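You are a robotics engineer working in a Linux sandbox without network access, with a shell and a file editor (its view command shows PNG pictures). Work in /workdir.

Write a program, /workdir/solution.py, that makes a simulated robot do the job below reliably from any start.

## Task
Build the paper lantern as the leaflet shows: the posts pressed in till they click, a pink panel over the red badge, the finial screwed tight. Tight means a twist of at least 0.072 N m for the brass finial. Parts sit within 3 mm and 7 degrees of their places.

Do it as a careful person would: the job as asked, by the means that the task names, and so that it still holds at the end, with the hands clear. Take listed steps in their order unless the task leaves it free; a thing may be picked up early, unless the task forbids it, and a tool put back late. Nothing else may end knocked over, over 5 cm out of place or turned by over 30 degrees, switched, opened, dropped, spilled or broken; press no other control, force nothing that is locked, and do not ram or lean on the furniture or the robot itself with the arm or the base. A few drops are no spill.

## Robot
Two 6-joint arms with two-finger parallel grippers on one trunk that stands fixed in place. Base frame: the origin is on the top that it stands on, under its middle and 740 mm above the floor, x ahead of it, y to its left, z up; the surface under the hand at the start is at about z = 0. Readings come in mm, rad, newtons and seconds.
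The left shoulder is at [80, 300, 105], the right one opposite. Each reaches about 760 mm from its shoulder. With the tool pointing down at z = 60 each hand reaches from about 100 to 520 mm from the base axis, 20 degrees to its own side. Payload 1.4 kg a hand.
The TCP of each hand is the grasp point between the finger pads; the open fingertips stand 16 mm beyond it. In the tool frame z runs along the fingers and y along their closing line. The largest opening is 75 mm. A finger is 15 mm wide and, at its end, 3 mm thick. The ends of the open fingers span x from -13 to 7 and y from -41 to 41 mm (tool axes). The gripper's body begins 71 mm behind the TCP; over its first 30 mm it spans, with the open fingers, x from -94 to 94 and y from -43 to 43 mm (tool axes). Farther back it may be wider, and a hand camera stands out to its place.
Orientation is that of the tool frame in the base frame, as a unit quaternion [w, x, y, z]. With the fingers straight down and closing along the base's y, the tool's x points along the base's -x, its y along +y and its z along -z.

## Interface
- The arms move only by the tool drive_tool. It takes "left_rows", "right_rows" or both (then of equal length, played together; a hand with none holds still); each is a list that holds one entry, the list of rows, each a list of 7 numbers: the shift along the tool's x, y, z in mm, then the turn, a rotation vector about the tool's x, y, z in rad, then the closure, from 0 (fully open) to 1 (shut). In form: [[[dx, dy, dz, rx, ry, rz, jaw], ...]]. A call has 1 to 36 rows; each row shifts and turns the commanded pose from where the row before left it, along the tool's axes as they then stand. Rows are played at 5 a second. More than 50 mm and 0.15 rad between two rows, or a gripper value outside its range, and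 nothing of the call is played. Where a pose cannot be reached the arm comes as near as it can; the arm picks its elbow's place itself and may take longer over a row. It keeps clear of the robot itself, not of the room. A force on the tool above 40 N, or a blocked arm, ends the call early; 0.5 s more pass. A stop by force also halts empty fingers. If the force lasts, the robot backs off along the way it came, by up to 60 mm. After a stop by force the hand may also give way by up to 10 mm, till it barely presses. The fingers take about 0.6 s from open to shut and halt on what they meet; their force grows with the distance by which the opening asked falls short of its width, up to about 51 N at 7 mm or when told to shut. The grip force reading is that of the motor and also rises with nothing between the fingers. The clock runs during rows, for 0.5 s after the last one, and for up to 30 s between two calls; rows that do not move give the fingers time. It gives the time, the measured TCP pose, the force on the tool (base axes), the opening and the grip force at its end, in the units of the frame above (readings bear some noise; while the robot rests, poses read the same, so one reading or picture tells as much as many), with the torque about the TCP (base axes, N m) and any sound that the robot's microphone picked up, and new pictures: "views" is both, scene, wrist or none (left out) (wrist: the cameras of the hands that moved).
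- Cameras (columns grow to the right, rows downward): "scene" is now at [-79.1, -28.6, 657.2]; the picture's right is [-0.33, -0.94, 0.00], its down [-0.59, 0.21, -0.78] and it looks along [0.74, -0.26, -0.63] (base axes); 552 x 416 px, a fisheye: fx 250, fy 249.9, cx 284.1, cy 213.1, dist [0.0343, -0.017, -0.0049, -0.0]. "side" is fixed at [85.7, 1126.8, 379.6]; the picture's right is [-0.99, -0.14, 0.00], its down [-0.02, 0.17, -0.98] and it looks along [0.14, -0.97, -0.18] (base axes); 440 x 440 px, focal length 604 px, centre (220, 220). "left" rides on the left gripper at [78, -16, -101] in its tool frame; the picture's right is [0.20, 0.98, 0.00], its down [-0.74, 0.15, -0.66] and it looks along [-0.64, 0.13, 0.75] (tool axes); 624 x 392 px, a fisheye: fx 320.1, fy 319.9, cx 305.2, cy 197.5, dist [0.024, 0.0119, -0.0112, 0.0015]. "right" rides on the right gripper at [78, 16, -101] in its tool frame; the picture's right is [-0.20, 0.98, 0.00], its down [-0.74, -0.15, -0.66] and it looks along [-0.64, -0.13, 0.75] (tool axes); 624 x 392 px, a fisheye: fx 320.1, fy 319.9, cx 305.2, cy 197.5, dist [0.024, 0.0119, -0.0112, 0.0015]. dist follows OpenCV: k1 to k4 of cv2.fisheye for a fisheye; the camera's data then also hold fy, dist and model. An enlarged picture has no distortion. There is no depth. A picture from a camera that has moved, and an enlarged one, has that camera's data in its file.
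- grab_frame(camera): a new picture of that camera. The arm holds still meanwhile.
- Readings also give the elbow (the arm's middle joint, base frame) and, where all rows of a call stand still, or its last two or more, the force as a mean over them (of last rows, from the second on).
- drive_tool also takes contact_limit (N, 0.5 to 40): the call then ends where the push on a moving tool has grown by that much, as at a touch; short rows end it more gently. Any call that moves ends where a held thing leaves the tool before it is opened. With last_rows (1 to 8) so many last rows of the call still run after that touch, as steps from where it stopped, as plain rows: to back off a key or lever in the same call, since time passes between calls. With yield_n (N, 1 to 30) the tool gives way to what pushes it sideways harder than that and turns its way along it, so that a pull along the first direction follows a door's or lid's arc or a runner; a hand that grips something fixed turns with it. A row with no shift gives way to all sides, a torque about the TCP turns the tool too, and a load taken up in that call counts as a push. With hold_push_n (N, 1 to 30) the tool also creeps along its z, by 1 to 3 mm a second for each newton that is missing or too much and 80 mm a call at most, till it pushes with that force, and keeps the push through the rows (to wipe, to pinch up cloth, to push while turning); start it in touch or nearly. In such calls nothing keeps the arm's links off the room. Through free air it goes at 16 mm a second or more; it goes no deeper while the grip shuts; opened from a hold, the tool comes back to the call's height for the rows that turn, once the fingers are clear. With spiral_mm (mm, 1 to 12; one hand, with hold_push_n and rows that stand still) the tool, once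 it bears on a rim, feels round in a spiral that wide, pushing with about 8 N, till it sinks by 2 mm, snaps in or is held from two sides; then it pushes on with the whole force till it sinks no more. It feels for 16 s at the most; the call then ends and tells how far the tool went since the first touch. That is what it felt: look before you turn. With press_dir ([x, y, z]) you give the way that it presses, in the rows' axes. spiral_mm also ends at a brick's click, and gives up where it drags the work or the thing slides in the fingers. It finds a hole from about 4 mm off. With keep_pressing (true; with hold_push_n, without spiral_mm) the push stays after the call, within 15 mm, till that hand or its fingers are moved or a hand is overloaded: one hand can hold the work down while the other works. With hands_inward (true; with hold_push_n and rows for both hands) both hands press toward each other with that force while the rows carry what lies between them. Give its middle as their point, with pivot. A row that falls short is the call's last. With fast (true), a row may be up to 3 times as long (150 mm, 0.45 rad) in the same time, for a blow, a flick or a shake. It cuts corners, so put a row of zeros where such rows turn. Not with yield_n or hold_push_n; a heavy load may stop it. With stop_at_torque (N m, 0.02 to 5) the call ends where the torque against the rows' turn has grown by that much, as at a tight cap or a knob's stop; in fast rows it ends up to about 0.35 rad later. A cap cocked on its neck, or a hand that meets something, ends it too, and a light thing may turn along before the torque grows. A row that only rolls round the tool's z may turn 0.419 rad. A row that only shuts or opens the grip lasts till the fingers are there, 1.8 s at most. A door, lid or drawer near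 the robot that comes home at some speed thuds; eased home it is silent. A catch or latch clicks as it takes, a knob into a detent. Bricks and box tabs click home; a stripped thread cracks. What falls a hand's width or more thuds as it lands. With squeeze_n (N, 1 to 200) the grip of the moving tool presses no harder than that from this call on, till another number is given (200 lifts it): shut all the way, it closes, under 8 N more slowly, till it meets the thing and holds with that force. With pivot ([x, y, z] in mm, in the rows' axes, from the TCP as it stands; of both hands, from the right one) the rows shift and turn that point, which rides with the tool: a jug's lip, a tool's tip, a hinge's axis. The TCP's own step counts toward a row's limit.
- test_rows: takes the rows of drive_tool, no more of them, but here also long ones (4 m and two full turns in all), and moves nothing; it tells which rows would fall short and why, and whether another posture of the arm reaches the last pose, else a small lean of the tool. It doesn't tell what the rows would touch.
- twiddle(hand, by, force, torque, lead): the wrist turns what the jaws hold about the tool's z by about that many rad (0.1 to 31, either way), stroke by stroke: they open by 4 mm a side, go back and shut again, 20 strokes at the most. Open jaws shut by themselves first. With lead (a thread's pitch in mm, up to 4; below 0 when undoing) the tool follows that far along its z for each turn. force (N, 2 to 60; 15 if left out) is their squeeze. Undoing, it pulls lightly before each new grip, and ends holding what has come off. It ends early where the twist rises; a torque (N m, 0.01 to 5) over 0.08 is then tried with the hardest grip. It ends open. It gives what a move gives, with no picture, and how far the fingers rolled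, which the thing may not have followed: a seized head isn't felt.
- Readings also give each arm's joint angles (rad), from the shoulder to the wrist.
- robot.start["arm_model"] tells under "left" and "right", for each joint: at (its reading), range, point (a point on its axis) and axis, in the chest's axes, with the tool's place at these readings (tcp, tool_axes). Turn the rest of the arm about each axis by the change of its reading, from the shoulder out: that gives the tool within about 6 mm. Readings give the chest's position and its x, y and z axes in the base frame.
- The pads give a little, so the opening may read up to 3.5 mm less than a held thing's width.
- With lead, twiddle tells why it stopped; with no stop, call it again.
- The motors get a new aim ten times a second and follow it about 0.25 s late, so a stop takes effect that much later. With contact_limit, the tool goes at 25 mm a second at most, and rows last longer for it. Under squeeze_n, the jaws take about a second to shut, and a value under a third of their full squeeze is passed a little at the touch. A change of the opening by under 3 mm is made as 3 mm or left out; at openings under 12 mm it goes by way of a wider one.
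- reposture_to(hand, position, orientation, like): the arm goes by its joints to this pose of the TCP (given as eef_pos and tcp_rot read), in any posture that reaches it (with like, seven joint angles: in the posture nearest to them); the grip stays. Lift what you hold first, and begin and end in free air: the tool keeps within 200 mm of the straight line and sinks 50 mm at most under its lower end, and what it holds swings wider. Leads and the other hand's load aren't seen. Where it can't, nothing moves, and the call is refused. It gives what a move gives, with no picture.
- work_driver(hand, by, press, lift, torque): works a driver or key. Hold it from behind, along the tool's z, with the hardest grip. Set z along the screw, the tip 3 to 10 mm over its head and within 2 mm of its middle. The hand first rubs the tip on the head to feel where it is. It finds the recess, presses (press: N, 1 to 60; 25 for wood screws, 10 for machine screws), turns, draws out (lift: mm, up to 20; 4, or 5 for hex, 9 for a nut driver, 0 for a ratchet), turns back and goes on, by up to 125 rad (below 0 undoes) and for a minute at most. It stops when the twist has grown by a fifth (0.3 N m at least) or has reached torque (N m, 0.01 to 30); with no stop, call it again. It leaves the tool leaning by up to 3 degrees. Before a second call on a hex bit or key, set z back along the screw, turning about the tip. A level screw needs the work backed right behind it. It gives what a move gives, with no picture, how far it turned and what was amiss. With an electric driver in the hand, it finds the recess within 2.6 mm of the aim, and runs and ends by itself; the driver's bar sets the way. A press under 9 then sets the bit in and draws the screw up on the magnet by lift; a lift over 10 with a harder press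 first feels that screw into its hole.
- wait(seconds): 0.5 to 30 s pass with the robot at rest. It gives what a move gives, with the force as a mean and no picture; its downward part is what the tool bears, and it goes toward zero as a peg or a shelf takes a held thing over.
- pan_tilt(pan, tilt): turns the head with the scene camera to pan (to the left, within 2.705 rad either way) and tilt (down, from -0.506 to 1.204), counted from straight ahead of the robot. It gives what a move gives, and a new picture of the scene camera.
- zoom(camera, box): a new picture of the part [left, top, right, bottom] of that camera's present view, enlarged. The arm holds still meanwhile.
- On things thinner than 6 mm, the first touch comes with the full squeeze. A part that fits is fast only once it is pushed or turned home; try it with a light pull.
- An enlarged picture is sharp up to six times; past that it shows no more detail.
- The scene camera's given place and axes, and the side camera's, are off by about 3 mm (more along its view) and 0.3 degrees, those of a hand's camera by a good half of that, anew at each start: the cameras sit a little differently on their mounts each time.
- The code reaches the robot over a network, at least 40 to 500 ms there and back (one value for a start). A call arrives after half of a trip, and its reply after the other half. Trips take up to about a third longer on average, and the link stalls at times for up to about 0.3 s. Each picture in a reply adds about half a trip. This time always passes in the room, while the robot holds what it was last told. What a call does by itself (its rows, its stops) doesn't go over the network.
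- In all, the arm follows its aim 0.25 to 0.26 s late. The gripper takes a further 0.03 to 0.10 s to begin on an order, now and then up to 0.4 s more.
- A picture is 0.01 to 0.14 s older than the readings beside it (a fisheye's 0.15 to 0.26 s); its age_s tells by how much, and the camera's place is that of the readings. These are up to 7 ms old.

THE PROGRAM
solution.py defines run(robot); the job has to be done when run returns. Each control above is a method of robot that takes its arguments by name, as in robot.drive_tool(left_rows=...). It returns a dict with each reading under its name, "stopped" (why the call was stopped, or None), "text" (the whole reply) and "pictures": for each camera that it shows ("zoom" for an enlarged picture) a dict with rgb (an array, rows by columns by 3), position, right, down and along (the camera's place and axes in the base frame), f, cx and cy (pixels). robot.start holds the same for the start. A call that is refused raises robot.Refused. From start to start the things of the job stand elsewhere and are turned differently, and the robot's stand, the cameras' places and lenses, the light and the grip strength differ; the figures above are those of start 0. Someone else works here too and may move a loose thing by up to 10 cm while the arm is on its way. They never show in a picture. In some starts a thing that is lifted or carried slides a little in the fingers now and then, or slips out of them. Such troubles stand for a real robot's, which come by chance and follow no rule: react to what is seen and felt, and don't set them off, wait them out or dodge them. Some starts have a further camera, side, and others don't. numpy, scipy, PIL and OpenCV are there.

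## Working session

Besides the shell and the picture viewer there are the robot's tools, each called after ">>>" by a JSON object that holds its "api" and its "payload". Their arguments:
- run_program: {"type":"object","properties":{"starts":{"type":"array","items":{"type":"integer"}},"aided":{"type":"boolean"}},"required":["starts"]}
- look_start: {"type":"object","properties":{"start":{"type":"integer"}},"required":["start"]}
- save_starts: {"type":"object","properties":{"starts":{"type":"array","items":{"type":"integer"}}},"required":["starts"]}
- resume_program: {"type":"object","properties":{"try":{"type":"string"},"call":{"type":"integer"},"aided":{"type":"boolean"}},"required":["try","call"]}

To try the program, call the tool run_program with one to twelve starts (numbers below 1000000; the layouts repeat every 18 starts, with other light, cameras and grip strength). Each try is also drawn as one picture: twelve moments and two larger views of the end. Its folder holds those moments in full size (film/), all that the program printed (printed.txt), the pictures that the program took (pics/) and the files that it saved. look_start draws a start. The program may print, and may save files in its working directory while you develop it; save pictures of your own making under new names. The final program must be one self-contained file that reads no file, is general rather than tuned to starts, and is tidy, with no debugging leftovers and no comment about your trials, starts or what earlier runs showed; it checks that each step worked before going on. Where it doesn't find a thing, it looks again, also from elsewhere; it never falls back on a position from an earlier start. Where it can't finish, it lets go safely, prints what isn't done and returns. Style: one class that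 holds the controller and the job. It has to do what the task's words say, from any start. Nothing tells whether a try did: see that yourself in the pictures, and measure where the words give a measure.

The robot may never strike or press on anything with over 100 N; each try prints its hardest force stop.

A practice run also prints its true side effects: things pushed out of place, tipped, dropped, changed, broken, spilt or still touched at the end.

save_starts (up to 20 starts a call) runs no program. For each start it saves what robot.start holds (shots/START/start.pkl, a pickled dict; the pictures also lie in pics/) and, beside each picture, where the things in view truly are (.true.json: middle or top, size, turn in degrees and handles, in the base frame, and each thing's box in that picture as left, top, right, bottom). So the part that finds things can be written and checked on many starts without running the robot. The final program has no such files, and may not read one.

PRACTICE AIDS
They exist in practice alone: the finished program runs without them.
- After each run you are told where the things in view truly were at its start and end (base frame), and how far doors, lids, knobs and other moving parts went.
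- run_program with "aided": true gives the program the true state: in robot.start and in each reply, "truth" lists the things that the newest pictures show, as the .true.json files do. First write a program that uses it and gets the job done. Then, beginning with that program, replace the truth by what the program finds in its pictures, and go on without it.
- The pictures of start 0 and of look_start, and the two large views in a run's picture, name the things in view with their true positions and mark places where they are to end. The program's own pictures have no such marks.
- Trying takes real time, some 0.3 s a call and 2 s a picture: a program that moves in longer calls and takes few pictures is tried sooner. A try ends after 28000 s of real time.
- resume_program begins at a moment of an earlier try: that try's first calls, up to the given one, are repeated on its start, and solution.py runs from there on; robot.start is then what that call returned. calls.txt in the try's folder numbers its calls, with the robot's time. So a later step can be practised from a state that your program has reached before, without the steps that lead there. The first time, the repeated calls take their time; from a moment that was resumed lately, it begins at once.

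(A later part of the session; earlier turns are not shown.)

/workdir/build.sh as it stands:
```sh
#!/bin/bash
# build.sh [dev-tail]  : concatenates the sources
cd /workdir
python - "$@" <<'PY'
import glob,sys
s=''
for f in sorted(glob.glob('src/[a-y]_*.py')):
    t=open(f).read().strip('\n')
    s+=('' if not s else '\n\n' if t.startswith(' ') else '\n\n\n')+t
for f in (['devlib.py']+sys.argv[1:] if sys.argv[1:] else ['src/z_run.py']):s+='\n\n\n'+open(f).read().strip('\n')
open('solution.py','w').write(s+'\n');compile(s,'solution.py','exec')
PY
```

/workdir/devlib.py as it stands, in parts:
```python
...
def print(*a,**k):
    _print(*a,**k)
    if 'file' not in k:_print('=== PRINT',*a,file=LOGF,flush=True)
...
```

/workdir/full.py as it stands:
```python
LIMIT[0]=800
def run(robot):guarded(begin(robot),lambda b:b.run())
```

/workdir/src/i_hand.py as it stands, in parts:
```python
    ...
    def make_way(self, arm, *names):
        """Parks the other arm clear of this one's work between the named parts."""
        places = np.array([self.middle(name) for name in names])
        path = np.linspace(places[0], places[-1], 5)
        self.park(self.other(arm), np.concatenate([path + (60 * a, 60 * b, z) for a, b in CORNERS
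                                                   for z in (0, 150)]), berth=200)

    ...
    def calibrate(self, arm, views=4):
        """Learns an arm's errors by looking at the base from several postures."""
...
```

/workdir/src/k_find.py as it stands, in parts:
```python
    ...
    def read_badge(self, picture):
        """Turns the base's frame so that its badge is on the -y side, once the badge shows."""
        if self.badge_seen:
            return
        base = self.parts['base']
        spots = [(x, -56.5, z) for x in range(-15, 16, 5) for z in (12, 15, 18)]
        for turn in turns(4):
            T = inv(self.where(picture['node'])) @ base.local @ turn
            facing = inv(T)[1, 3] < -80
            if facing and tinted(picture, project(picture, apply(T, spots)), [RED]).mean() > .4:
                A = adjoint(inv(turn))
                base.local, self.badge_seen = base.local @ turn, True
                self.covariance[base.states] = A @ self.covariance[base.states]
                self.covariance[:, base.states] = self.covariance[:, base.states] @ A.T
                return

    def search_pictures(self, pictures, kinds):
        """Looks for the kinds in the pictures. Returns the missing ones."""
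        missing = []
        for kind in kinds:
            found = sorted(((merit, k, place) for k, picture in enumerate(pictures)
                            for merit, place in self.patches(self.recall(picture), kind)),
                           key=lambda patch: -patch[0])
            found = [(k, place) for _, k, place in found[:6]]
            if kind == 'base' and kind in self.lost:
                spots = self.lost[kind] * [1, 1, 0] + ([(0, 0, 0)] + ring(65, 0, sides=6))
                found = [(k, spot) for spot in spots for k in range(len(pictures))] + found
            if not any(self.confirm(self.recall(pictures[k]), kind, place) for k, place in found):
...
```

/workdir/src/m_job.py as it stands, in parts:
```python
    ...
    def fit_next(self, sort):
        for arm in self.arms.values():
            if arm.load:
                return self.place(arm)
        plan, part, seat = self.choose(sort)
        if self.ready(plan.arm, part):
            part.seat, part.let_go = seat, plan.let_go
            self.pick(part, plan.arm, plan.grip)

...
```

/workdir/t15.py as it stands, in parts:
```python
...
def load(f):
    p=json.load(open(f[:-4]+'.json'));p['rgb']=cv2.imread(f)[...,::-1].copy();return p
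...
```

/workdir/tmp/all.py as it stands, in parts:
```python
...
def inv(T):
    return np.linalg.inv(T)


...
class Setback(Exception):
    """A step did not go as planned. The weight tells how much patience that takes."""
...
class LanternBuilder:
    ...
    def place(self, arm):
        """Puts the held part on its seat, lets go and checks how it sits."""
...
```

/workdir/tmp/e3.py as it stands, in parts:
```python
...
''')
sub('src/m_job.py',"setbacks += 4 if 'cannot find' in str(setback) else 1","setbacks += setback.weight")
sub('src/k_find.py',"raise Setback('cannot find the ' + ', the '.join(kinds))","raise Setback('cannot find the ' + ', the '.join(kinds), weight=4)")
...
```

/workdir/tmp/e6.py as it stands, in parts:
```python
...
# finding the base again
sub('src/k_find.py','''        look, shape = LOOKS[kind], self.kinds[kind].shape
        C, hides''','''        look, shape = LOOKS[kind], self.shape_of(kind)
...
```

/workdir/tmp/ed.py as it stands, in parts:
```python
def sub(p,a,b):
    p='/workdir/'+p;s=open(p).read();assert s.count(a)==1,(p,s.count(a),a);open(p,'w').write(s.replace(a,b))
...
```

```bash
cd /workdir && cat devlib.py tmp/ed.py; ls runs; ls
```

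```text
import pickle,glob,json,time,traceback,os
np.set_printoptions(precision=2,suppress=True,linewidth=200)
NAMES={'lantern base':'base','lantern panel':'panel','battery tea light':'light','top frame':'frame','lantern roof':'roof','lantern post':'post','brass finial':'finial'}
LOGF=open('log.txt','w')
def say(*a):print(*a,file=LOGF,flush=True)
def vals(a):return ' '.join('%.1f'%v for v in a)
def g6(d):return vals(d[:3])+' | '+vals(d[3:]/DEG)
LIMIT=[1100]
class Proxy:
    def __init__(s,robot,calls=0):s.r=robot;s.start=robot.start;s.Refused=robot.Refused;s.calls=calls;s.log=[];s.clock=0;s.truth=[];s.pics=0
    def __getattr__(s,n):
        f=getattr(s.r,n)
        def g(**k):
            if s.calls>=LIMIT[0]:raise RuntimeError('call limit')
            r=f(**k);s.calls+=1;s.clock=r.get('clock',s.clock);s.last=r;s.pics+=len(r.get('pictures',{}))
            if r.get('truth'):s.truth=r['truth']
            s.log.append((s.calls,n,k,{a:b for a,b in r.items() if a not in('pictures','truth')}))
            extra=[l for l in r['text'].split('\n') if any(w in l.lower() for w in('sound','heard','stop','click','thud','crack','short','microph'))]
            if extra:say('   #%d'%s.calls,n,extra)
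            return r
        return g
class Dev(LanternBuilder):
    def tag(s):return '#%d t%.0f'%(s.robot.calls,s.robot.clock)
    def measure(s,picture,name,*a,**k):
        before=s.relation(picture['node'],name)[0];global LASTFIT;LASTFIT=None;t0=time.process_time()
        r=super().measure(picture,name,*a,**k);f=LASTFIT
        if f:
            say('  ',s.tag(),'see',picture['node'],name,r,'sc %.2f sh %d su %.0f'%(f.score,f.shown,f.surprise),'d',g6(gap(before,s.relation(picture['node'],name)[0])),'cpu %.2f'%(time.process_time()-t0))
            if 'draw' not in picture:picture['draw']=(255*(picture['rgb']/255.)**.7).astype(np.uint8)
            for u in f.line.pixels[::2]:cv2.circle(picture['draw'],tuple(np.round(u).astype(int)),0,(0,255,0) if r else (255,0,0),-1)
            cv2.imwrite('fit_%03d%s.jpg'%(s.robot.calls,picture['node'][0]),picture['draw'][...,::-1],[1,92])
        return r
    def follow(s,arm,Q,*a,**k):
        r=super().follow(arm,Q,*a,**k)
        say('  ',s.tag(),arm.side[0],'move',len(Q),'at',vals(s.where(arm.side)[:3,3]),'qerr',vals((s.posture(arm)-Q[-1])*1e3),'way',arm.way.astype(int),'trim',vals(arm.trim*1e3),'off',vals(s.where(arm.side)[:3,3]-tool_at(arm.foot.local,Q[-1])[:3,3]),'F',vals(arm.force),'w',arm.width)
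        return r
    def lower(s,arm,*a,**k):
        super().lower(arm,*a,**k);s.note('   lower',a,'rel',g6(gap(s.seat_of(arm.load),s.where(arm.load.name))))
    def line_up(s,arm,*a,**k):
        super().line_up(arm,*a,**k);s.note('   lined',arm.aside,'rel',g6(gap(s.seat_of(arm.load),s.where(arm.load.name))))
    def slot_in(s,arm,*a):
        r=super().slot_in(arm,*a);s.note('   SLOT',r,'rel',g6(s.off_seat(arm.load)));return r
    def measure_movable(s,pics,part,*a):
        before=part.local;r=super().measure_movable(pics,part,*a);d=gap(before,part.local)
        if length(d[:3])>2 or length(d[3:])>.025:s.note('=== MOVED',part.name,g6(d))
        return r
    def sight_finial(s,arm):
        r=super().sight_finial(arm);s.note('   sighted',r,'rel',g6(gap(s.seat_of(s.parts['finial']),s.where('finial'))));s.versus('finial');return r
    def stroke(s,st,h):
        r=super().stroke(st,h);s.note('   STROKE',r,'h %.2f'%h);return r
    def twist_at(s,st,hd,h):
        r=super().twist_at(st,hd,h);s.note('   TWIST %.3f'%r,'w',st.arm.width);return r
    def rests_on(s,name,*a,**k):
        before=s.where(name);super().rests_on(name,*a,**k);s.note('   rests',name,a,g6(gap(before,s.where(name))))
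    def sight_load(s,arm):
        r=super().sight_load(arm);s.note('   sighted',r,'rel',g6(gap(s.seat_of(arm.load),s.where(arm.load.name))));s.versus(arm.load.name);return r
    def pick(s,part,arm,grip,*a,**k):
        s.note('=== pick',part.name,arm.side,'tilt %.0f'%(np.arccos(-grip[2,2])/DEG),'z %.0f'%grip[2,3]);return super().pick(part,arm,grip,*a,**k)
    def lose(s,part):
        s.note('=== LOSE',part.name);s.versus(part.name);super().lose(part)
    def recover(s):
        if s.lost:s.checkpoint('lost%d'%s.robot.calls)
        super().recover()
    def place(s,arm,*a,**k):
        part=arm.load;s.note('=== place',part.name);super().place(arm,*a,**k)
        s.note('placed',part.name,g6(gap(part.seat,part.local)));s.versus(part.name);s.checkpoint(part.name.replace(' ',''))
    def note(s,*a):say(s.tag(),*a)
    def versus(s,name):
        k=s.parts[name].kind;m=s.middle(name);c=[t for t in s.robot.truth if NAMES.get(t['name'])==k]
        if c:
            t=min(c,key=lambda t:length(t['centre']-m));say('   truth',name,t['centre'],t['yaw'],t['tilt'],'est',vals(m),'%.1f %.1f'%(heading(s.where(name))/DEG,lean(s.where(name))/DEG))
    def checkpoint(s,tag):
        r=s.robot;s.robot=None;pickle.dump((r.calls,s.__dict__),open('ck_%s.pkl'%tag,'wb'));s.robot=r;s.note('checkpoint',tag,'call',r.calls)
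    def fit_loose(s,picture,kind,place):
        f=super().fit_loose(picture,kind,place)
        s.note('   loose',kind,picture['node'],'f%d'%picture['f'],vals(place),f and 'merit %.2f score %.2f share %.2f at %s lean %.0f'%(f.merit,f.score,f.share,vals(f.T[:3,3]),lean(f.T)/DEG));return f
_fo=fit_outline
def fit_outline(*a,**k):
    global LASTFIT
    LASTFIT=_fo(*a,**k);return LASTFIT
_print=print
def print(*a,**k):
    _print(*a,**k)
    if 'file' not in k:_print('=== PRINT',*a,file=LOGF,flush=True)
def begin(robot,ck=None):
    if not ck:return Dev(Proxy(robot))
    calls,d=pickle.load(open(ck,'rb'));b=Dev.__new__(Dev);b.__dict__.update(d);b.robot=Proxy(robot,calls);b.kinds=make_kinds()
    return b
def guarded(b,f):
    t0=time.time()
    try:f(b)
    except Exception:say(traceback.format_exc());print(traceback.format_exc()[-400:])
    pickle.dump(b.robot.log,open('log.pkl','wb'));b.checkpoint('end');print('calls',b.robot.calls,'pics',b.robot.pics,'clock',b.robot.clock,'real %.0f'%(time.time()-t0))
def sub(p,a,b):
    p='/workdir/'+p;s=open(p).read();assert s.count(a)==1,(p,s.count(a),a);open(p,'w').write(s.replace(a,b))
def cut(p,a,b,new):
    """replace from marker a up to (not including) marker b (None = end)"""
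    p='/workdir/'+p;s=open(p).read();i=s.index(a);j=s.index(b,i) if b else len(s);open(p,'w').write(s[:i]+new+s[j:])
002_start0
003_start0
004_start0
005_start1
006_start1
007_start1
007_start3
007_start6
008_start1
009_start0
010_start0
011_start18
011_start19
011_start21
011_start22
011_start23
011_start24
011_start26
011_start27
011_start28
011_start33
012_start23
012_start24
012_start35
013_start1
014_start1
015_start1
016_start1
017_start1
018_start1
019_start1
020_start1
021_start0
022_start3
023_start0
023_start2
023_start4
024_start0
025_start4
025_start5
026_start0
026_start4
027_start40
arm0.py
build.sh
c1.py
c2.py
c3.py
c4.py
c5.py
c6.py
c7.py
c8.py
dev.py
devlib.py
ex1.py
ex10.py
ex11.py
ex2.py
ex3.py
ex4.py
ex5.py
ex6.py
ex7.py
ex8.py
ex9.py
full.py
lib0.py
m1.py
mk.py
mont.py
old
p1.py
p2.py
p3.py
pics
rs.sh
runs
shots
solution.py
src
start0
t10.py
t11.py
t12.py
t13.py
t14.py
t15.py
t16.py
t17.py
t18.py
t19.py
t20.py
t3.py
t4.py
t5.py
t6.py
t7.py
t8.py
t9.py
tmp
vis.py
```

```bash
cd /workdir && python - <<'P'
import json,glob
for s in range(18):
    f=glob.glob(f'shots/{s}/pics/*scene*.true.json')
    if not f: continue
    t=json.load(open(f[0]))
    L=t if isinstance(t,list) else t.get('things',t)
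    for o in L:
        if o['name']=='lantern base':print(s,{k:v for k,v in o.items() if k not in('box','name')})
P
grep -h "badge" runs/*/log.txt | head
```

```text
0 {'centre': [268.0, -136.0, 13.0], 'size': [112.0, 113.0, 26.0], 'yaw': -97.0, 'tilt': 0, 'foot_top_z': [0.0, 26.0]}
1 {'centre': [309.0, -114.0, 13.0], 'size': [112.0, 113.0, 26.0], 'yaw': -90.0, 'tilt': 0, 'foot_top_z': [0.0, 26.0]}
2 {'centre': [267.0, -99.0, 13.0], 'size': [112.0, 113.0, 26.0], 'yaw': -89.0, 'tilt': 0, 'foot_top_z': [0.0, 26.0]}
3 {'centre': [307.0, 212.0, 13.0], 'size': [112.0, 113.0, 26.0], 'yaw': -92.0, 'tilt': 0, 'foot_top_z': [0.0, 26.0]}
4 {'centre': [277.0, -168.0, 13.0], 'size': [112.0, 113.0, 26.0], 'yaw': -82.0, 'tilt': 0, 'foot_top_z': [0.0, 26.0]}
5 {'centre': [317.0, 249.0, 13.0], 'size': [112.0, 113.0, 26.0], 'yaw': -88.0, 'tilt': 0, 'foot_top_z': [0.0, 26.0]}
6 {'centre': [272.0, -164.0, 13.0], 'size': [112.0, 113.0, 26.0], 'yaw': -75.0, 'tilt': 0, 'foot_top_z': [0.0, 26.0]}
7 {'centre': [278.0, -99.0, 13.0], 'size': [112.0, 113.0, 26.0], 'yaw': -76.0, 'tilt': 0, 'foot_top_z': [0.0, 26.0]}
8 {'centre': [313.0, 245.0, 13.0], 'size': [112.0, 113.0, 26.0], 'yaw': -62.0, 'tilt': 0, 'foot_top_z': [0.0, 26.0]}
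9 {'centre': [289.0, 228.0, 13.0], 'size': [112.0, 113.0, 26.0], 'yaw': -109.0, 'tilt': 0, 'foot_top_z': [0.0, 26.0]}
10 {'centre': [316.0, -50.0, 13.0], 'size': [112.0, 113.0, 26.0], 'yaw': -96.0, 'tilt': 0, 'foot_top_z': [0.0, 26.0]}
11 {'centre': [305.0, -133.0, 13.0], 'size': [112.0, 113.0, 26.0], 'yaw': -115.0, 'tilt': 0, 'foot_top_z': [0.0, 26.0]}
12 {'centre': [263.0, -133.0, 13.0], 'size': [112.0, 113.0, 26.0], 'yaw': -101.0, 'tilt': 0, 'foot_top_z': [0.0, 26.0]}
13 {'centre': [315.0, -158.0, 13.0], 'size': [112.0, 113.0, 26.0], 'yaw': -98.0, 'tilt': 0, 'foot_top_z': [0.0, 26.0]}
14 {'centre': [318.0, -149.0, 13.0], 'size': [112.0, 113.0, 26.0], 'yaw': -108.0, 'tilt': 0, 'foot_top_z': [0.0, 26.0]}
15 {'centre': [303.0, -81.0, 13.0], 'size': [112.0, 113.0, 26.0], 'yaw': -65.0, 'tilt': 0, 'foot_top_z': [0.0, 26.0]}
16 {'centre': [279.0, -136.0, 13.0], 'size': [112.0, 113.0, 26.0], 'yaw': -121.0, 'tilt': 0, 'foot_top_z': [0.0, 26.0]}
17 {'centre': [269.0, -60.0, 13.0], 'size': [112.0, 113.0, 26.0], 'yaw': -128.0, 'tilt': 0, 'foot_top_z': [0.0, 26.0]}
```

```bash
cd /workdir && cat > tmp/e7.py <<'P'
from ed import *
sub('src/k_find.py','''                self.covariance[:, base.states] = self.covariance[:, base.states] @ A.T
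                return
''','''                self.covariance[:, base.states] = self.covariance[:, base.states] @ A.T
                for part in self.parts.values():
                    if part.parent == 'base':
                        part.local, part.seat = inv(turn) @ part.local, inv(turn) @ part.seat
                return

    def seek_badge(self):
        """Looks round the base for its badge, with either hand's camera."""
        arm = self.arms[self.random.choice(list(self.arms))]
        self.make_way(arm, 'base')
        self.calibrate(arm)
        if not self.badge_seen:
            raise Setback('cannot find the badge', weight=2)
''')
sub('src/m_job.py','''                return self.place(arm)
        plan, part''','''                return self.place(arm)
        if sort == 'pink panel' and not self.badge_seen:
            return self.seek_badge()
        plan, part''')
P
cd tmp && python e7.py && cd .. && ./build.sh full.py
```

```text
(no output)
```

>>> {"api": "run_program", "payload": {"starts": [40,44], "aided": true}}

```text
start 40: the program ran to its end; ended at 1159 s after 663 calls; force stops 0; side effects: none; picture: runs/028_start40/film.png
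truly, at the start (base frame, mm): lantern base middle [277.0, -168.0, 13.0], turned -82.0 degrees; lantern panel middle [234.0, 116.0, 63.0], turned -96.0 degrees; lantern panel middle [373.0, 102.0, 63.0], turned -96.0 degrees; lantern panel middle [304.0, 109.0, 63.0], turned -96.0 degrees; lantern panel middle [443.0, 95.0, 63.0], turned -96.0 degrees; battery tea light middle [349.0, -667.0, 24.0], turned -109.0 degrees; top frame middle [199.0, -443.0, 39.0], turned -47.0 degrees; lantern roof middle [430.0, -405.0, 34.0], turned -90.0 degrees; lantern post middle [221.0, 5.0, 77.0], turned -96.0 degrees; lantern post middle [291.0, -2.0, 77.0], turned -96.0 degrees; lantern post middle [360.0, -9.0, 77.0], turned -96.0 degrees; lantern post middle [430.0, -16.0, 77.0], turned -96.0 degrees; brass finial middle [293.0, -565.0, 20.0], turned -74.0 degrees; tea towel middle [326.0, 367.0, 21.0], its own corners [[207.0, 438.0, 7.0], [207.0, 282.0, 19.0], [443.0, 296.0, 7.0], [443.0, 437.0, 7.0]], 32% lying open; linen tray middle [325.0, 365.0, 20.0], turned -90.0 degrees; roof board middle [355.0, -450.0, 4.0], turned -90.0 degrees
truly, at the end (base frame, mm): lantern base middle [276.0, -168.0, 13.0], turned -83.0 degrees; lantern panel middle [234.0, -173.0, 81.0], turned -83.0 degrees; lantern panel middle [271.0, -125.0, 81.0], turned -173.0 degrees; lantern panel middle [319.0, -163.0, 81.0], turned -83.0 degrees; lantern panel middle [281.0, -211.0, 81.0], turned -173.0 degrees; battery tea light middle [277.0, -169.0, 38.0], turned -27.0 degrees; top frame middle [276.0, -168.0, 169.0], turned 96.0 degrees; lantern roof middle [276.0, -168.0, 167.0], turned -83.0 degrees; lantern post middle [314.0, -120.0, 81.0], turned -173.0 degrees; lantern post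 middle [228.0, -131.0, 81.0], turned -172.0 degrees; lantern post middle [239.0, -216.0, 81.0], turned -173.0 degrees; lantern post middle [324.0, -206.0, 81.0], turned -83.0 degrees; brass finial middle [276.0, -168.0, 207.0], turned 98.0 degrees; tea towel middle [326.0, 367.0, 21.0], its own corners [[207.0, 438.0, 7.0], [207.0, 282.0, 19.0], [443.0, 296.0, 7.0], [443.0, 437.0, 7.0]], 32% lying open; linen tray middle [325.0, 365.0, 20.0], turned -90.0 degrees
the light does not go in
the roof is not where it was
The lantern is built.
calls 663 pics 154 clock 1159.3 real 1748

start 44: the program ran to its end; ended at 1109 s after 574 calls; force stops 0; side effects: none; picture: runs/028_start44/film.png
truly, at the start (base frame, mm): lantern base middle [313.0, 245.0, 13.0], turned -62.0 degrees; lantern panel middle [237.0, 507.0, 63.0], turned -84.0 degrees; lantern panel middle [376.0, 521.0, 63.0], turned -84.0 degrees; lantern panel middle [307.0, 514.0, 63.0], turned -84.0 degrees; lantern panel middle [446.0, 527.0, 63.0], turned -85.0 degrees; battery tea light middle [345.0, -254.0, 24.0], turned -9.0 degrees; top frame middle [159.0, -10.0, 36.0], turned -68.0 degrees; lantern roof middle [460.0, -99.0, 34.0], turned 90.0 degrees; lantern post middle [246.0, 395.0, 77.0], turned -84.0 degrees; lantern post middle [316.0, 402.0, 77.0], turned -85.0 degrees; lantern post middle [385.0, 409.0, 77.0], turned -84.0 degrees; lantern post middle [455.0, 416.0, 77.0], turned -84.0 degrees; brass finial middle [362.0, -160.0, 20.0], turned -3.0 degrees; tea towel middle [326.0, 767.0, 21.0], its own corners [[207.0, 838.0, 7.0], [207.0, 682.0, 19.0], [443.0, 696.0, 7.0], [443.0, 837.0, 7.0]], 32% lying open; linen tray middle [325.0, 765.0, 20.0],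 turned -90.0 degrees; lid middle [630.0, -290.0, 88.0], turned -86.0 degrees
truly, at the end (base frame, mm): lantern base middle [313.0, 245.0, 13.0], turned -62.0 degrees; lantern panel middle [352.0, 265.0, 81.0], turned 118.0 degrees; lantern panel middle [333.0, 207.0, 81.0], turned -152.0 degrees; lantern panel middle [276.0, 225.0, 81.0], turned 118.0 degrees; lantern panel middle [294.0, 283.0, 81.0], turned -152.0 degrees; battery tea light middle [314.0, 246.0, 38.0], turned 33.0 degrees; top frame middle [313.0, 245.0, 169.0], turned 117.0 degrees; lantern roof middle [313.0, 245.0, 167.0], turned 116.0 degrees; lantern post middle [372.0, 227.0, 81.0], turned -62.0 degrees; lantern post middle [296.0, 187.0, 81.0], turned -152.0 degrees; lantern post middle [255.0, 263.0, 81.0], turned -63.0 degrees; lantern post middle [331.0, 303.0, 81.0], turned -63.0 degrees; brass finial middle [313.0, 245.0, 207.0], turned 50.0 degrees; roof board middle [355.0, -50.0, 4.0], turned -90.0 degrees; lid middle [630.0, -290.0, 88.0], turned -86.0 degrees; biscuit tin middle [630.0, -290.0, 43.0], turned -86.0 degrees
the roof sticks
the roof sticks
the roof sticks
the finial is not where it was
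The lantern is built.
calls 574 pics 140 clock 1108.7 real 1724
```

View /workdir/runs/028_start40/film.png

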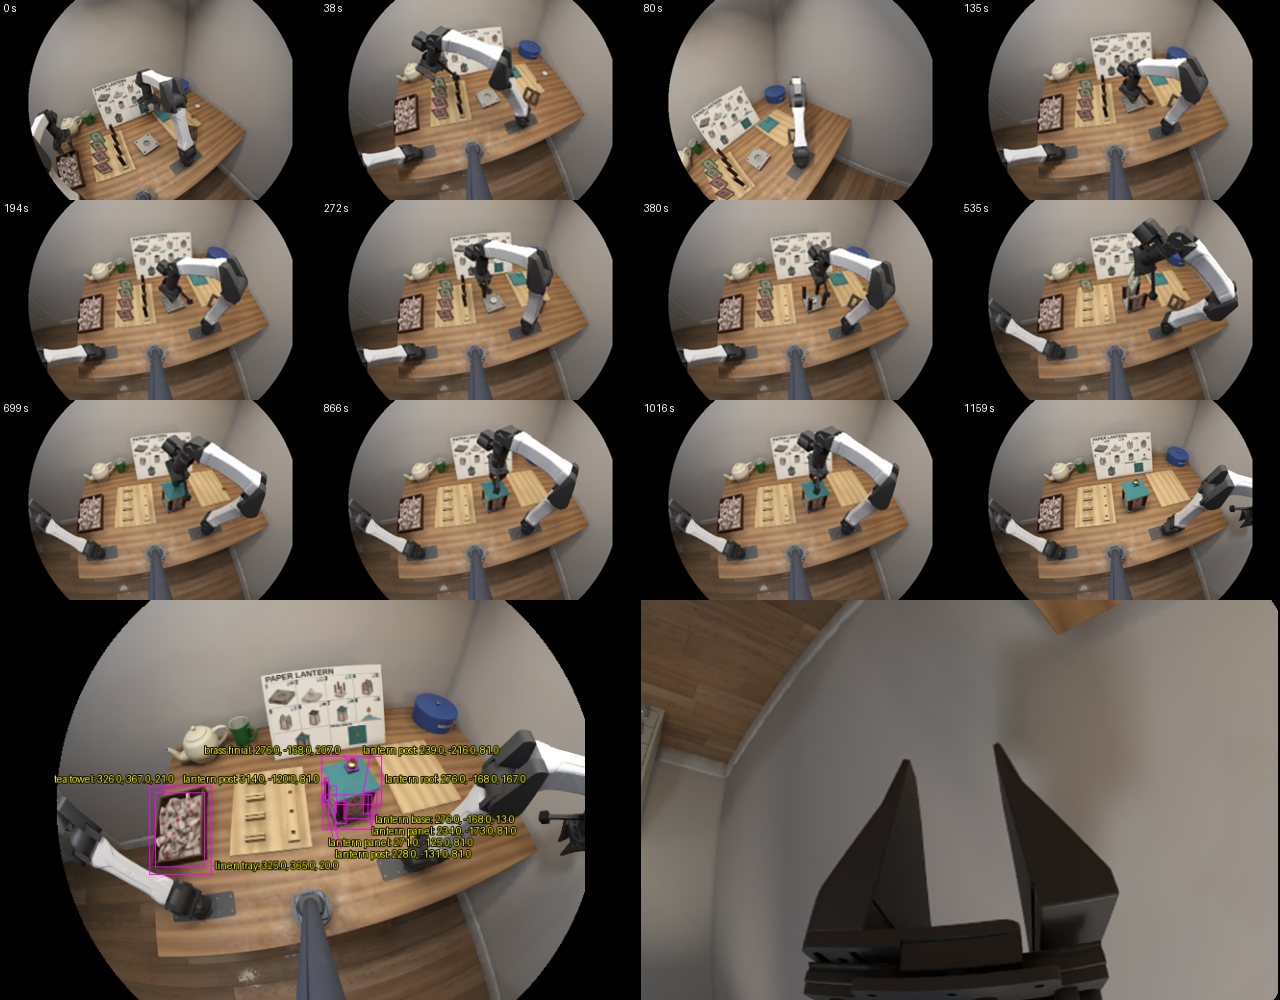

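```bash
cd /workdir; grep -E "===|placed|truth|lower|lined|sighted|SLOT|heard" runs/028_start40/log.txt | cut -c1-170 | head -120
```

```text
#34 t66 === pick light right tilt 8 z 29
#43 t84 === place light
#48 t93 === MOVED light 2.8 -2.7 7.0 | 0.3 0.6 1.5
#48 t93    sighted True rel 0.8 -1.3 24.7 | 0.7 1.1 1.2
   truth light [278.0, -167.0, 63.0] -26.0 1 est 275.7 -167.6 62.2 83.8 1.2
#52 t102    lined [0. 0.] rel 0.5 -0.1 16.9 | -0.1 -0.1 0.0
#53 t104    lower (1,) rel -0.0 0.2 7.3 | -0.1 -0.1 0.1
#54 t105    lower (-6,) rel 0.0 -0.0 6.8 | -0.2 -0.1 -0.1
#55 t107    lower (22,) rel 0.7 -0.7 21.4 | -0.4 -0.2 0.0
#58 t108    sighted True rel 0.6 -0.4 21.5 | -0.3 -0.1 0.4
   truth light [277.0, -167.0, 59.0] -27.0 1 est 274.2 -168.4 58.9 83.0 0.3
#60 t114    lined [0. 0.] rel 0.1 -0.4 15.5 | -0.1 0.2 -0.0
#61 t115    lower (1,) rel -0.2 0.4 7.7 | 0.2 -0.1 0.1
#62 t117    lower (-6,) rel -0.1 0.7 7.1 | -0.5 0.2 0.0
#63 t118    lower (22,) rel 1.0 -0.3 20.6 | -0.2 0.1 0.4
#66 t120    sighted True rel 1.1 -0.0 20.4 | -0.2 0.1 0.3
   truth light [277.0, -167.0, 58.0] -27.0 1 est 273.9 -167.8 57.9 82.9 0.1
#68 t125    lined [1.2 0. ] rel 1.1 0.7 15.0 | -0.1 -0.0 -0.0
#69 t127    lower (1,) rel 0.9 0.6 7.4 | -0.2 -0.1 0.1
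#70 t128    lower (-6,) rel 0.7 0.8 7.0 | -0.1 -0.1 0.1
#71 t130    lower (22,) rel 0.3 -0.9 19.6 | -0.3 -0.2 0.3
#74 t131    sighted True rel 0.5 0.1 19.6 | -0.1 -0.2 0.1
   truth light [276.0, -167.0, 58.0] -28.0 1 est 273.6 -168.6 57.1 82.7 0.3
#75 t135    lined [-1.2  0. ] rel -1.5 0.8 15.3 | -0.2 -0.0 0.3
#76 t137    lower (1,) rel -0.8 0.5 7.9 | 0.0 0.1 0.1
#77 t138    lower (-6,) rel -0.7 0.7 7.5 | 0.1 -0.0 0.1
#78 t140    lower (22,) rel 0.1 -0.3 20.6 | -0.1 0.2 -0.0
#81 t141    sighted True rel 0.7 0.3 20.2 | 0.2 -0.1 0.3
   truth light [276.0, -167.0, 58.0] -28.0 1 est 273.6 -168.2 57.7 83.0 0.3
#85 t150    lined [0.  1.2] rel 0.1 1.2 16.4 | 0.2 -0.2 0.1
#86 t152    lower (1,) rel 0.4 1.3 7.6 | -0.1 -0.0 -0.1
#87 t154    lower (-6,) rel 0.3 1.3 7.3 | -0.1 -0.1 -0.0
#88 t155    lower (22,) rel 1.3 -1.7 20.7 | 0.0 -0.2 -0.1
#91 t157    sighted True rel 0.7 -0.3 20.5 | 0.0 -0.1 0.3
   truth light [277.0, -167.0, 58.0] -28.0 1 est 274.0 -168.4 58.0 82.9 0.3
#93 t162    lined [ 0.  -1.2] rel -0.5 -0.8 15.6 | -0.0 0.1 -0.0
#94 t164    lower (1,) rel -0.2 -0.4 7.6 | -0.2 -0.3 -0.0
#95 t166    lower (-6,) rel -0.7 -0.3 7.5 | -0.2 -0.3 -0.1
#96 t167    lower (22,) rel 0.6 0.4 20.5 | -0.1 -0.2 -0.0
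#99 t168    sighted True rel 0.0 0.2 20.2 | -0.2 -0.2 0.1
   truth light [276.0, -168.0, 58.0] -28.0 1 est 273.5 -168.9 57.6 82.6 0.3
#101 t174    lined [1.8 1.2] rel 2.0 1.0 16.5 | -0.1 -0.4 0.1
#102 t175    lower (1,) rel 0.6 0.8 7.9 | -0.0 0.1 0.0
#103 t177    lower (-6,) rel 1.0 1.0 7.5 | -0.2 0.2 0.0
#104 t179    lower (22,) rel -0.1 -2.3 20.5 | -0.2 0.4 -0.0
#107 t180    sighted True rel 0.0 -0.7 20.4 | 0.0 0.3 -0.4
   truth light [277.0, -168.0, 58.0] -29.0 1 est 274.3 -168.9 57.9 82.2 0.2
#110 t187    lined [-1.8 -1.2] rel -1.6 -0.7 16.4 | 0.2 -0.2 -0.5
#111 t189    lower (1,) rel -0.9 -1.2 7.9 | -0.2 -0.4 -0.1
#112 t191    lower (-6,) rel -1.2 -1.2 7.3 | -0.2 -0.3 -0.1
#113 t192    lower (22,) rel 0.7 -1.0 20.7 | -0.1 0.1 -0.3
#116 t194    sighted True rel 1.3 0.1 20.9 | -0.1 0.0 0.1
   truth light [276.0, -166.0, 59.0] -28.0 1 est 273.6 -167.6 58.4 82.7 0.1
#118 t199    lined [ 1.8 -1.2] rel 2.2 -1.9 16.7 | -0.3 0.1 0.0
#119 t201    lower (1,) rel 1.0 -1.0 7.6 | -0.0 -0.0 -0.1
#120 t203    lower (-6,) rel 1.0 -0.9 7.4 | -0.0 -0.0 -0.1
#121 t204    lower (22,) rel 0.9 -1.4 22.7 | -0.2 -0.2 -0.1
#124 t205    sighted True rel 0.8 1.2 20.9 | 0.1 -0.0 0.3
   truth light [275.0, -167.0, 59.0] -28.0 1 est 272.4 -168.0 58.4 82.9 0.2
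#127 t212    lined [-1.8  1.2] rel -2.0 1.3 16.4 | -0.1 -0.1 0.0
#128 t214    lower (1,) rel -1.2 1.3 9.6 | -0.3 -0.4 -0.5
#129 t216    lower (-6,) rel -0.6 0.3 7.6 | -0.6 -0.6 -0.5
=== PRINT the light does not go in
#129 t216 === place light
#130 t218    lower (22,) rel 1.6 0.2 22.4 | -0.2 0.0 0.1
#133 t219 === MOVED light -1.1 1.1 0.5 | 5.9 5.4 -0.1
#133 t219    sighted True rel -0.2 2.4 21.7 | 5.8 5.5 -0.0
   truth light [277.0, -166.0, 59.0] -29.0 10 est 273.6 -167.0 59.0 82.9 7.9
#135 t225    lined [0. 0.] rel 0.1 0.8 16.2 | 0.1 0.1 -0.0
#136 t227    lower (1,) rel 0.0 0.4 9.2 | 0.0 0.0 -0.0
#137 t229    lower (-6,) rel -0.1 0.6 8.8 | -0.1 -0.0 -0.0
#138 t230    lower (22,) rel 1.0 -0.9 21.6 | -0.3 -0.3 0.0
#141 t232 === MOVED light -0.5 0.7 -5.0 | 1.9 1.5 -0.8
#141 t232    sighted True rel 0.2 0.3 16.6 | 1.8 1.3 -0.7
   truth light [276.0, -167.0, 55.0] -28.0 2 est 273.8 -168.3 54.1 81.9 2.2
#143 t237    lined [0. 0.] rel 0.5 -0.2 17.0 | -0.2 -0.2 0.0
#144 t239    lower (1,) rel -1.2 -1.4 4.9 | -0.5 0.2 -0.2
#145 t240    lower (np.float64(1.5),) rel -1.0 -1.5 5.0 | -0.5 0.2 -0.2
#149 t243 placed light -1.0 -0.5 -0.3 | 0.7 0.1 0.1
   truth light [277.0, -169.0, 38.0] -27.0 0 est 273.9 -170.1 37.2 82.8 0.7
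#149 t243 === pick post 1 right tilt 8 z 88
#158 t258 === place post 1
#162 t263 === MOVED post 1 -0.2 0.2 -2.7 | 1.0 0.1 0.0
#162 t263    sighted True rel -0.4 -3.8 15.1 | 0.5 -0.1 0.2
   truth post 1 [308.0, -119.0, 96.0] -172.0 1 est 305.7 -121.4 95.7 -82.1 0.5
#166 t272    lined [0. 0.] rel -0.5 0.3 14.4 | 0.1 0.1 0.1
#167 t274    lower (0,) rel 0.8 0.9 1.1 | 0.3 -0.1 -0.4
#168 t275    lower (np.int64(0),) rel 0.7 1.0 0.6 | 0.3 -0.0 -0.2
   #171 drive_tool ['heard: snap']
#174 t283 placed post 1 0.0 0.0 0.0 | 0.0 0.0 0.0
   truth post 1 [313.0, -119.0, 81.0] -172.0 0 est 310.1 -121.3 80.6 -82.3 0.1
#174 t283 === pick post 2 right tilt 8 z 88
#183 t296 === place post 2
#186 t300    sighted True rel 0.0 -3.3 17.1 | -0.9 -0.6 0.2
   truth post 2 [225.0, -131.0, 98.0] -172.0 1 est 222.6 -132.6 97.8 -82.1 1.1
#189 t307    lined [0. 0.] rel -0.1 -0.5 14.8 | -0.1 -0.1 0.1
#190 t309    lower (0,) rel -0.1 0.2 1.0 | 0.1 0.1 -0.1
#191 t310    lower (np.int64(0),) rel -0.1 0.2 1.1 | 0.1 0.1 -0.1
   #195 drive_tool ['heard: snap']
#198 t320 placed post 2 0.0 0.0 0.0 | 0.0 0.0 0.0
   truth post 2 [228.0, -131.0, 81.0] -172.0 0 est 224.9 -132.8 80.6 -82.3 0.1
#198 t320 === pick post 3 right tilt 12 z 88
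#206 t332 === place post 3
#210 t338 === MOVED post 3 -0.4 -2.1 -2.4 | -0.7 0.2 0.0
#210 t338    sighted True rel -0.5 -4.3 17.2 | -0.7 -0.0 0.2
   truth post 3 [236.0, -216.0, 98.0] -172.0 1 est 232.6 -218.1 97.8 -82.2 0.8
#214 t347    lined [0. 0.] rel -0.2 0.4 14.3 | 0.0 0.0 0.0
#215 t349    lower (0,) rel -0.2 0.4 1.1 | 0.1 0.1 -0.6
#216 t350    lower (np.int64(0),) rel -0.4 0.1 1.1 | 0.1 0.1 -0.1
   #217 drive_tool ['heard: snap']
#220 t356 placed post 3 0.0 0.0 0.0 | 0.0 0.0 0.0
   truth post 3 [240.0, -216.0, 81.0] -172.0 0 est 236.1 -218.1 80.5 -82.5 0.1
#220 t356 === pick post 4 right tilt 20 z 88
#228 t368 === place post 4
#231 t370    sighted True rel -2.9 -1.6 18.6 | -0.4 0.7 -0.2
   truth post 4 [322.0, -206.0, 100.0] -82.0 1 est 319.4 -208.4 99.1 7.3 0.8
#234 t377    lined [0. 0.] rel -0.6 0.1 13.2 | -0.1 0.2 -0.1
#235 t379    lower (0,) rel -0.3 0.2 0.4 | 0.1 0.1 0.2
#236 t380    lower (np.int64(0),) rel 0.2 0.2 1.2 | -0.0 -0.1 -0.2
   #238 drive_tool ['heard: snap']
```

```bash
cd /workdir && grep -E "===|placed|truth|lower|lined|sighted|SLOT|heard|TWIST|STROKE False" runs/028_start40/log.txt | cut -c1-150 | awk 'NR>120' | grep -vE "sighted True|truth finial" | head -130
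```

```text
#241 t387 placed post 4 0.0 0.0 0.0 | 0.0 0.0 0.0
   truth post 4 [325.0, -205.0, 81.0] -82.0 0 est 321.3 -207.0 80.5 7.5 0.1
#252 t421 === pick pink panel 1 left tilt 48 z 95
#261 t434 === place pink panel 1
   truth pink panel 1 [234.0, -165.0, 212.0] -82.0 9 est 230.2 -166.0 211.6 -82.4 9.4
#267 t446    lined [0. 0.] rel 0.8 0.7 121.9 | 0.0 -8.7 0.3
#268 t449    SLOT True rel -0.2 0.9 101.1 | 0.3 -3.0 0.3
#269 t450    lower (82,) rel -0.1 0.5 83.8 | 0.4 -0.2 0.0
#270 t453    lower (52,) rel -0.7 0.2 48.2 | -0.1 0.4 0.1
#271 t454    lower (26,) rel -0.7 0.5 22.9 | 0.0 0.3 -0.1
#272 t456    lower (np.int64(3),) rel -0.1 0.8 3.0 | 0.2 -0.2 0.1
#276 t459 placed pink panel 1 0.1 -0.1 -0.1 | -0.0 0.1 0.5
   truth pink panel 1 [234.0, -174.0, 81.0] -82.0 0 est 230.9 -175.1 81.0 -82.1 0.2
#278 t470 === pick pink panel 2 right tilt 20 z 81
#289 t494 === place pink panel 2
   truth pink panel 2 [311.0, -172.0, 211.0] -81.0 14 est 309.0 -174.1 209.8 -80.9 14.6
#293 t502    lined [0. 0.] rel -1.5 -0.5 126.7 | 8.0 11.1 0.5
#294 t505    SLOT True rel 0.4 1.4 101.3 | 2.9 3.4 -0.0
#295 t506    lower (82,) rel -0.3 0.0 81.7 | -0.1 -0.0 -0.1
#296 t508    lower (52,) rel 1.0 -0.3 52.3 | -0.5 -0.2 0.2
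#297 t510    lower (26,) rel -0.1 -0.4 26.8 | -0.1 -0.1 -0.1
#298 t512    lower (np.int64(5),) rel 1.1 -0.2 6.8 | -0.0 -0.0 0.1
#302 t516 placed pink panel 2 0.1 -0.2 -0.3 | -0.0 0.0 0.3
   truth pink panel 2 [319.0, -162.0, 81.0] -83.0 0 est 316.0 -163.9 80.7 -82.2 0.2
#302 t516 === pick green panel 3 right tilt 28 z 95
#312 t531 === place green panel 3
#315 t536 === MOVED green panel 3 -2.6 0.0 -0.0 | 0.1 0.6 -0.0
   truth green panel 3 [248.0, -142.0, 247.0] -174.0 15 est 247.3 -143.4 246.9 -173.8 15.5
   truth green panel 3 [259.0, -124.0, 213.0] -173.0 9 est 257.1 -125.1 211.8 -172.7 9.2
#321 t546    lined [0. 0.] rel -1.4 0.6 121.3 | 0.1 8.7 -0.1
#322 t549    SLOT True rel -1.2 -0.6 100.1 | -0.4 3.0 -0.2
#323 t550    lower (82,) rel -0.5 0.7 82.3 | -0.0 -0.2 -0.1
#324 t552    lower (52,) rel -0.3 0.3 50.9 | -0.3 0.0 -0.2
#325 t554    lower (26,) rel -0.1 0.2 26.4 | -0.3 0.2 -0.2
#326 t556    lower (np.int64(3),) rel -0.3 0.4 2.7 | -0.1 0.4 0.2
#330 t559 placed green panel 3 -0.2 -0.3 0.1 | 0.0 -0.1 0.1
   truth green panel 3 [271.0, -125.0, 81.0] -172.0 0 est 268.4 -126.3 81.2 -172.4 0.2
#330 t559 === pick green panel 4 right tilt 40 z 95
#339 t574 === place green panel 4
   truth green panel 4 [269.0, -212.0, 212.0] -172.0 9 est 267.7 -213.6 210.8 -172.0 9.5
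#348 t591    lined [0. 0.] rel -0.5 -0.3 121.5 | -0.0 9.0 0.4
#349 t593    SLOT True rel -1.2 -0.8 99.8 | -0.1 3.0 0.1
#350 t595    lower (82,) rel -1.2 0.1 80.8 | 0.0 0.3 0.4
#351 t597    lower (52,) rel -0.3 0.4 51.3 | 0.0 0.0 0.2
#352 t599    lower (26,) rel 0.3 0.2 25.7 | -0.0 0.1 0.2
#353 t601    lower (np.int64(3),) rel 0.5 0.6 3.7 | 0.1 0.0 -0.1
#357 t604 placed green panel 4 0.1 -0.2 -0.3 | 0.2 0.1 -0.2
   truth green panel 4 [282.0, -210.0, 81.0] -173.0 0 est 279.3 -211.6 80.7 -172.8 0.1
#357 t604 === pick frame right tilt 20 z 41
#366 t619 === place frame
#370 t627 === MOVED frame 0.7 -0.5 -23.4 | -0.1 -0.4 -3.0
   truth frame [292.0, -167.0, 174.0] 94.0 5 est 288.3 -168.5 173.4 -86.3 5.1
#374 t637    lined [0. 0.] rel -0.8 0.5 11.2 | 0.0 0.3 0.1
#375 t639    lower (0,) rel -3.2 3.9 7.2 | 1.8 1.0 -0.1
#376 t641    lower (-7,) rel -3.3 4.8 6.8 | 2.9 1.4 0.0
#377 t642    lower (17,) rel -1.2 2.0 17.5 | 0.6 0.3 0.1
#380 t644 === MOVED frame 1.8 -2.3 0.1 | -2.3 -2.0 1.4
   truth frame [275.0, -169.0, 183.0] 98.0 3 est 272.4 -170.8 183.3 -81.6 3.0
#382 t650    lined [0. 0.] rel 0.3 -0.5 11.3 | -0.2 0.0 0.2
#383 t651    lower (0,) rel 0.1 -0.5 0.5 | -0.2 0.1 0.0
#384 t652    lower (np.int64(0),) rel 0.1 -0.5 0.5 | -0.2 0.1 0.0
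#390 t658 placed frame 0.4 -0.2 0.1 | -0.0 -0.0 0.3
   truth frame [276.0, -168.0, 169.0] 98.0 0 est 273.4 -169.9 169.2 -82.3 0.1
#390 t658 === pick roof right tilt 28 z 56
#394 t666 === LOSE roof
   truth roof [355.0, -390.0, 34.0] -87.0 0 est 427.5 -406.1 33.5 0.0 0.0
=== PRINT the roof is not where it was
#398 t669 === pick roof right tilt 28 z 56
#406 t681 === place roof
   truth roof [276.0, -166.0, 234.0] -82.0 0 est 273.8 -167.5 234.5 7.7 0.3
#413 t694    lined [0. 0.] rel -0.6 0.6 64.2 | 0.1 0.4 0.2
#414 t696    lower (49,) rel -1.1 0.5 49.9 | 0.0 0.4 0.2
#415 t697    lower (26,) rel -0.5 0.9 25.7 | 0.0 0.4 0.2
#416 t699    lower (np.int64(0),) rel -0.1 -0.4 0.8 | 0.1 -0.2 -0.4
#422 t705 placed roof 0.2 0.6 -0.0 | -0.1 -0.0 -0.0
   truth roof [277.0, -167.0, 167.0] -82.0 0 est 274.6 -168.4 166.5 7.7 0.0
#422 t705 === pick finial right tilt 76 z 11
#441 t738 === LOSE finial
#444 t741 === pick finial right tilt 20 z 19
#459 t764    lined [1.42 5.31] rel 1.9 6.5 10.8 | 0.2 -0.1 0.2
#460 t765    lower (1,) rel 0.6 4.9 7.2 | -0.9 -0.6 -0.2
#462 t767    lower (14,) rel 1.6 3.9 13.8 | -0.2 -0.5 -0.2
#467 t771    lined [0. 0.] rel 0.4 -0.1 11.4 | -0.1 -0.0 0.0
#468 t773    lower (1,) rel -1.0 -1.3 8.0 | -1.4 -0.6 0.0
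#470 t774    lower (14,) rel 0.0 -2.5 14.4 | -0.6 -0.3 -0.0
#475 t778    lined [0. 0.] rel -0.3 0.2 12.1 | 0.1 -0.2 0.1
#476 t780    lower (1,) rel -0.2 0.1 5.8 | -0.8 -0.6 0.1
#604 t1070    TWIST 0.054 w 32.6
#605 t1071    TWIST 0.081 w 32.6
#606 t1072    TWIST 0.088 w 32.6
#607 t1073    TWIST 0.077 w 32.6
#608 t1074    TWIST 0.049 w 32.6
#609 t1075    TWIST 0.015 w 32.6
#612 t1079    TWIST 0.095 w 23.0
#613 t1081    TWIST 0.110 w 23.0
#614 t1082    TWIST 0.050 w 23.0
#615 t1083    TWIST 0.043 w 23.0
#616 t1084    TWIST 0.071 w 23.0
#617 t1085    TWIST 0.081 w 23.0
#618 t1086    TWIST 0.098 w 23.0
#619 t1088    TWIST 0.072 w 23.0
#634 t1117    TWIST 0.091 w 33.3
#635 t1118    TWIST 0.053 w 33.3
#636 t1119    TWIST 0.105 w 33.3
#637 t1120    TWIST 0.086 w 33.3
#638 t1122    TWIST 0.056 w 33.3
#639 t1123    TWIST 0.037 w 33.3
#642 t1127    TWIST 0.111 w 23.0
#643 t1128    TWIST 0.139 w 23.0
#644 t1129    TWIST 0.196 w 23.0
#645 t1130    TWIST 0.134 w 23.0
#646 t1131    TWIST 0.135 w 23.0
#647 t1132    TWIST 0.094 w 23.0
#648 t1134    TWIST 0.128 w 23.0
#649 t1135    TWIST 0.037 w 23.0
#653 t1140    TWIST 0.134 w 22.4
#654 t1141    TWIST 0.237 w 22.4
#655 t1142    TWIST 0.096 w 22.4
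#656 t1144    TWIST 0.127 w 22.4
#657 t1145    TWIST 0.217 w 22.4
#658 t1146    TWIST 0.287 w 22.1
=== PRINT The lantern is built.
=== PRINT calls 663 pics 154 clock 1159.3 real 1748
```

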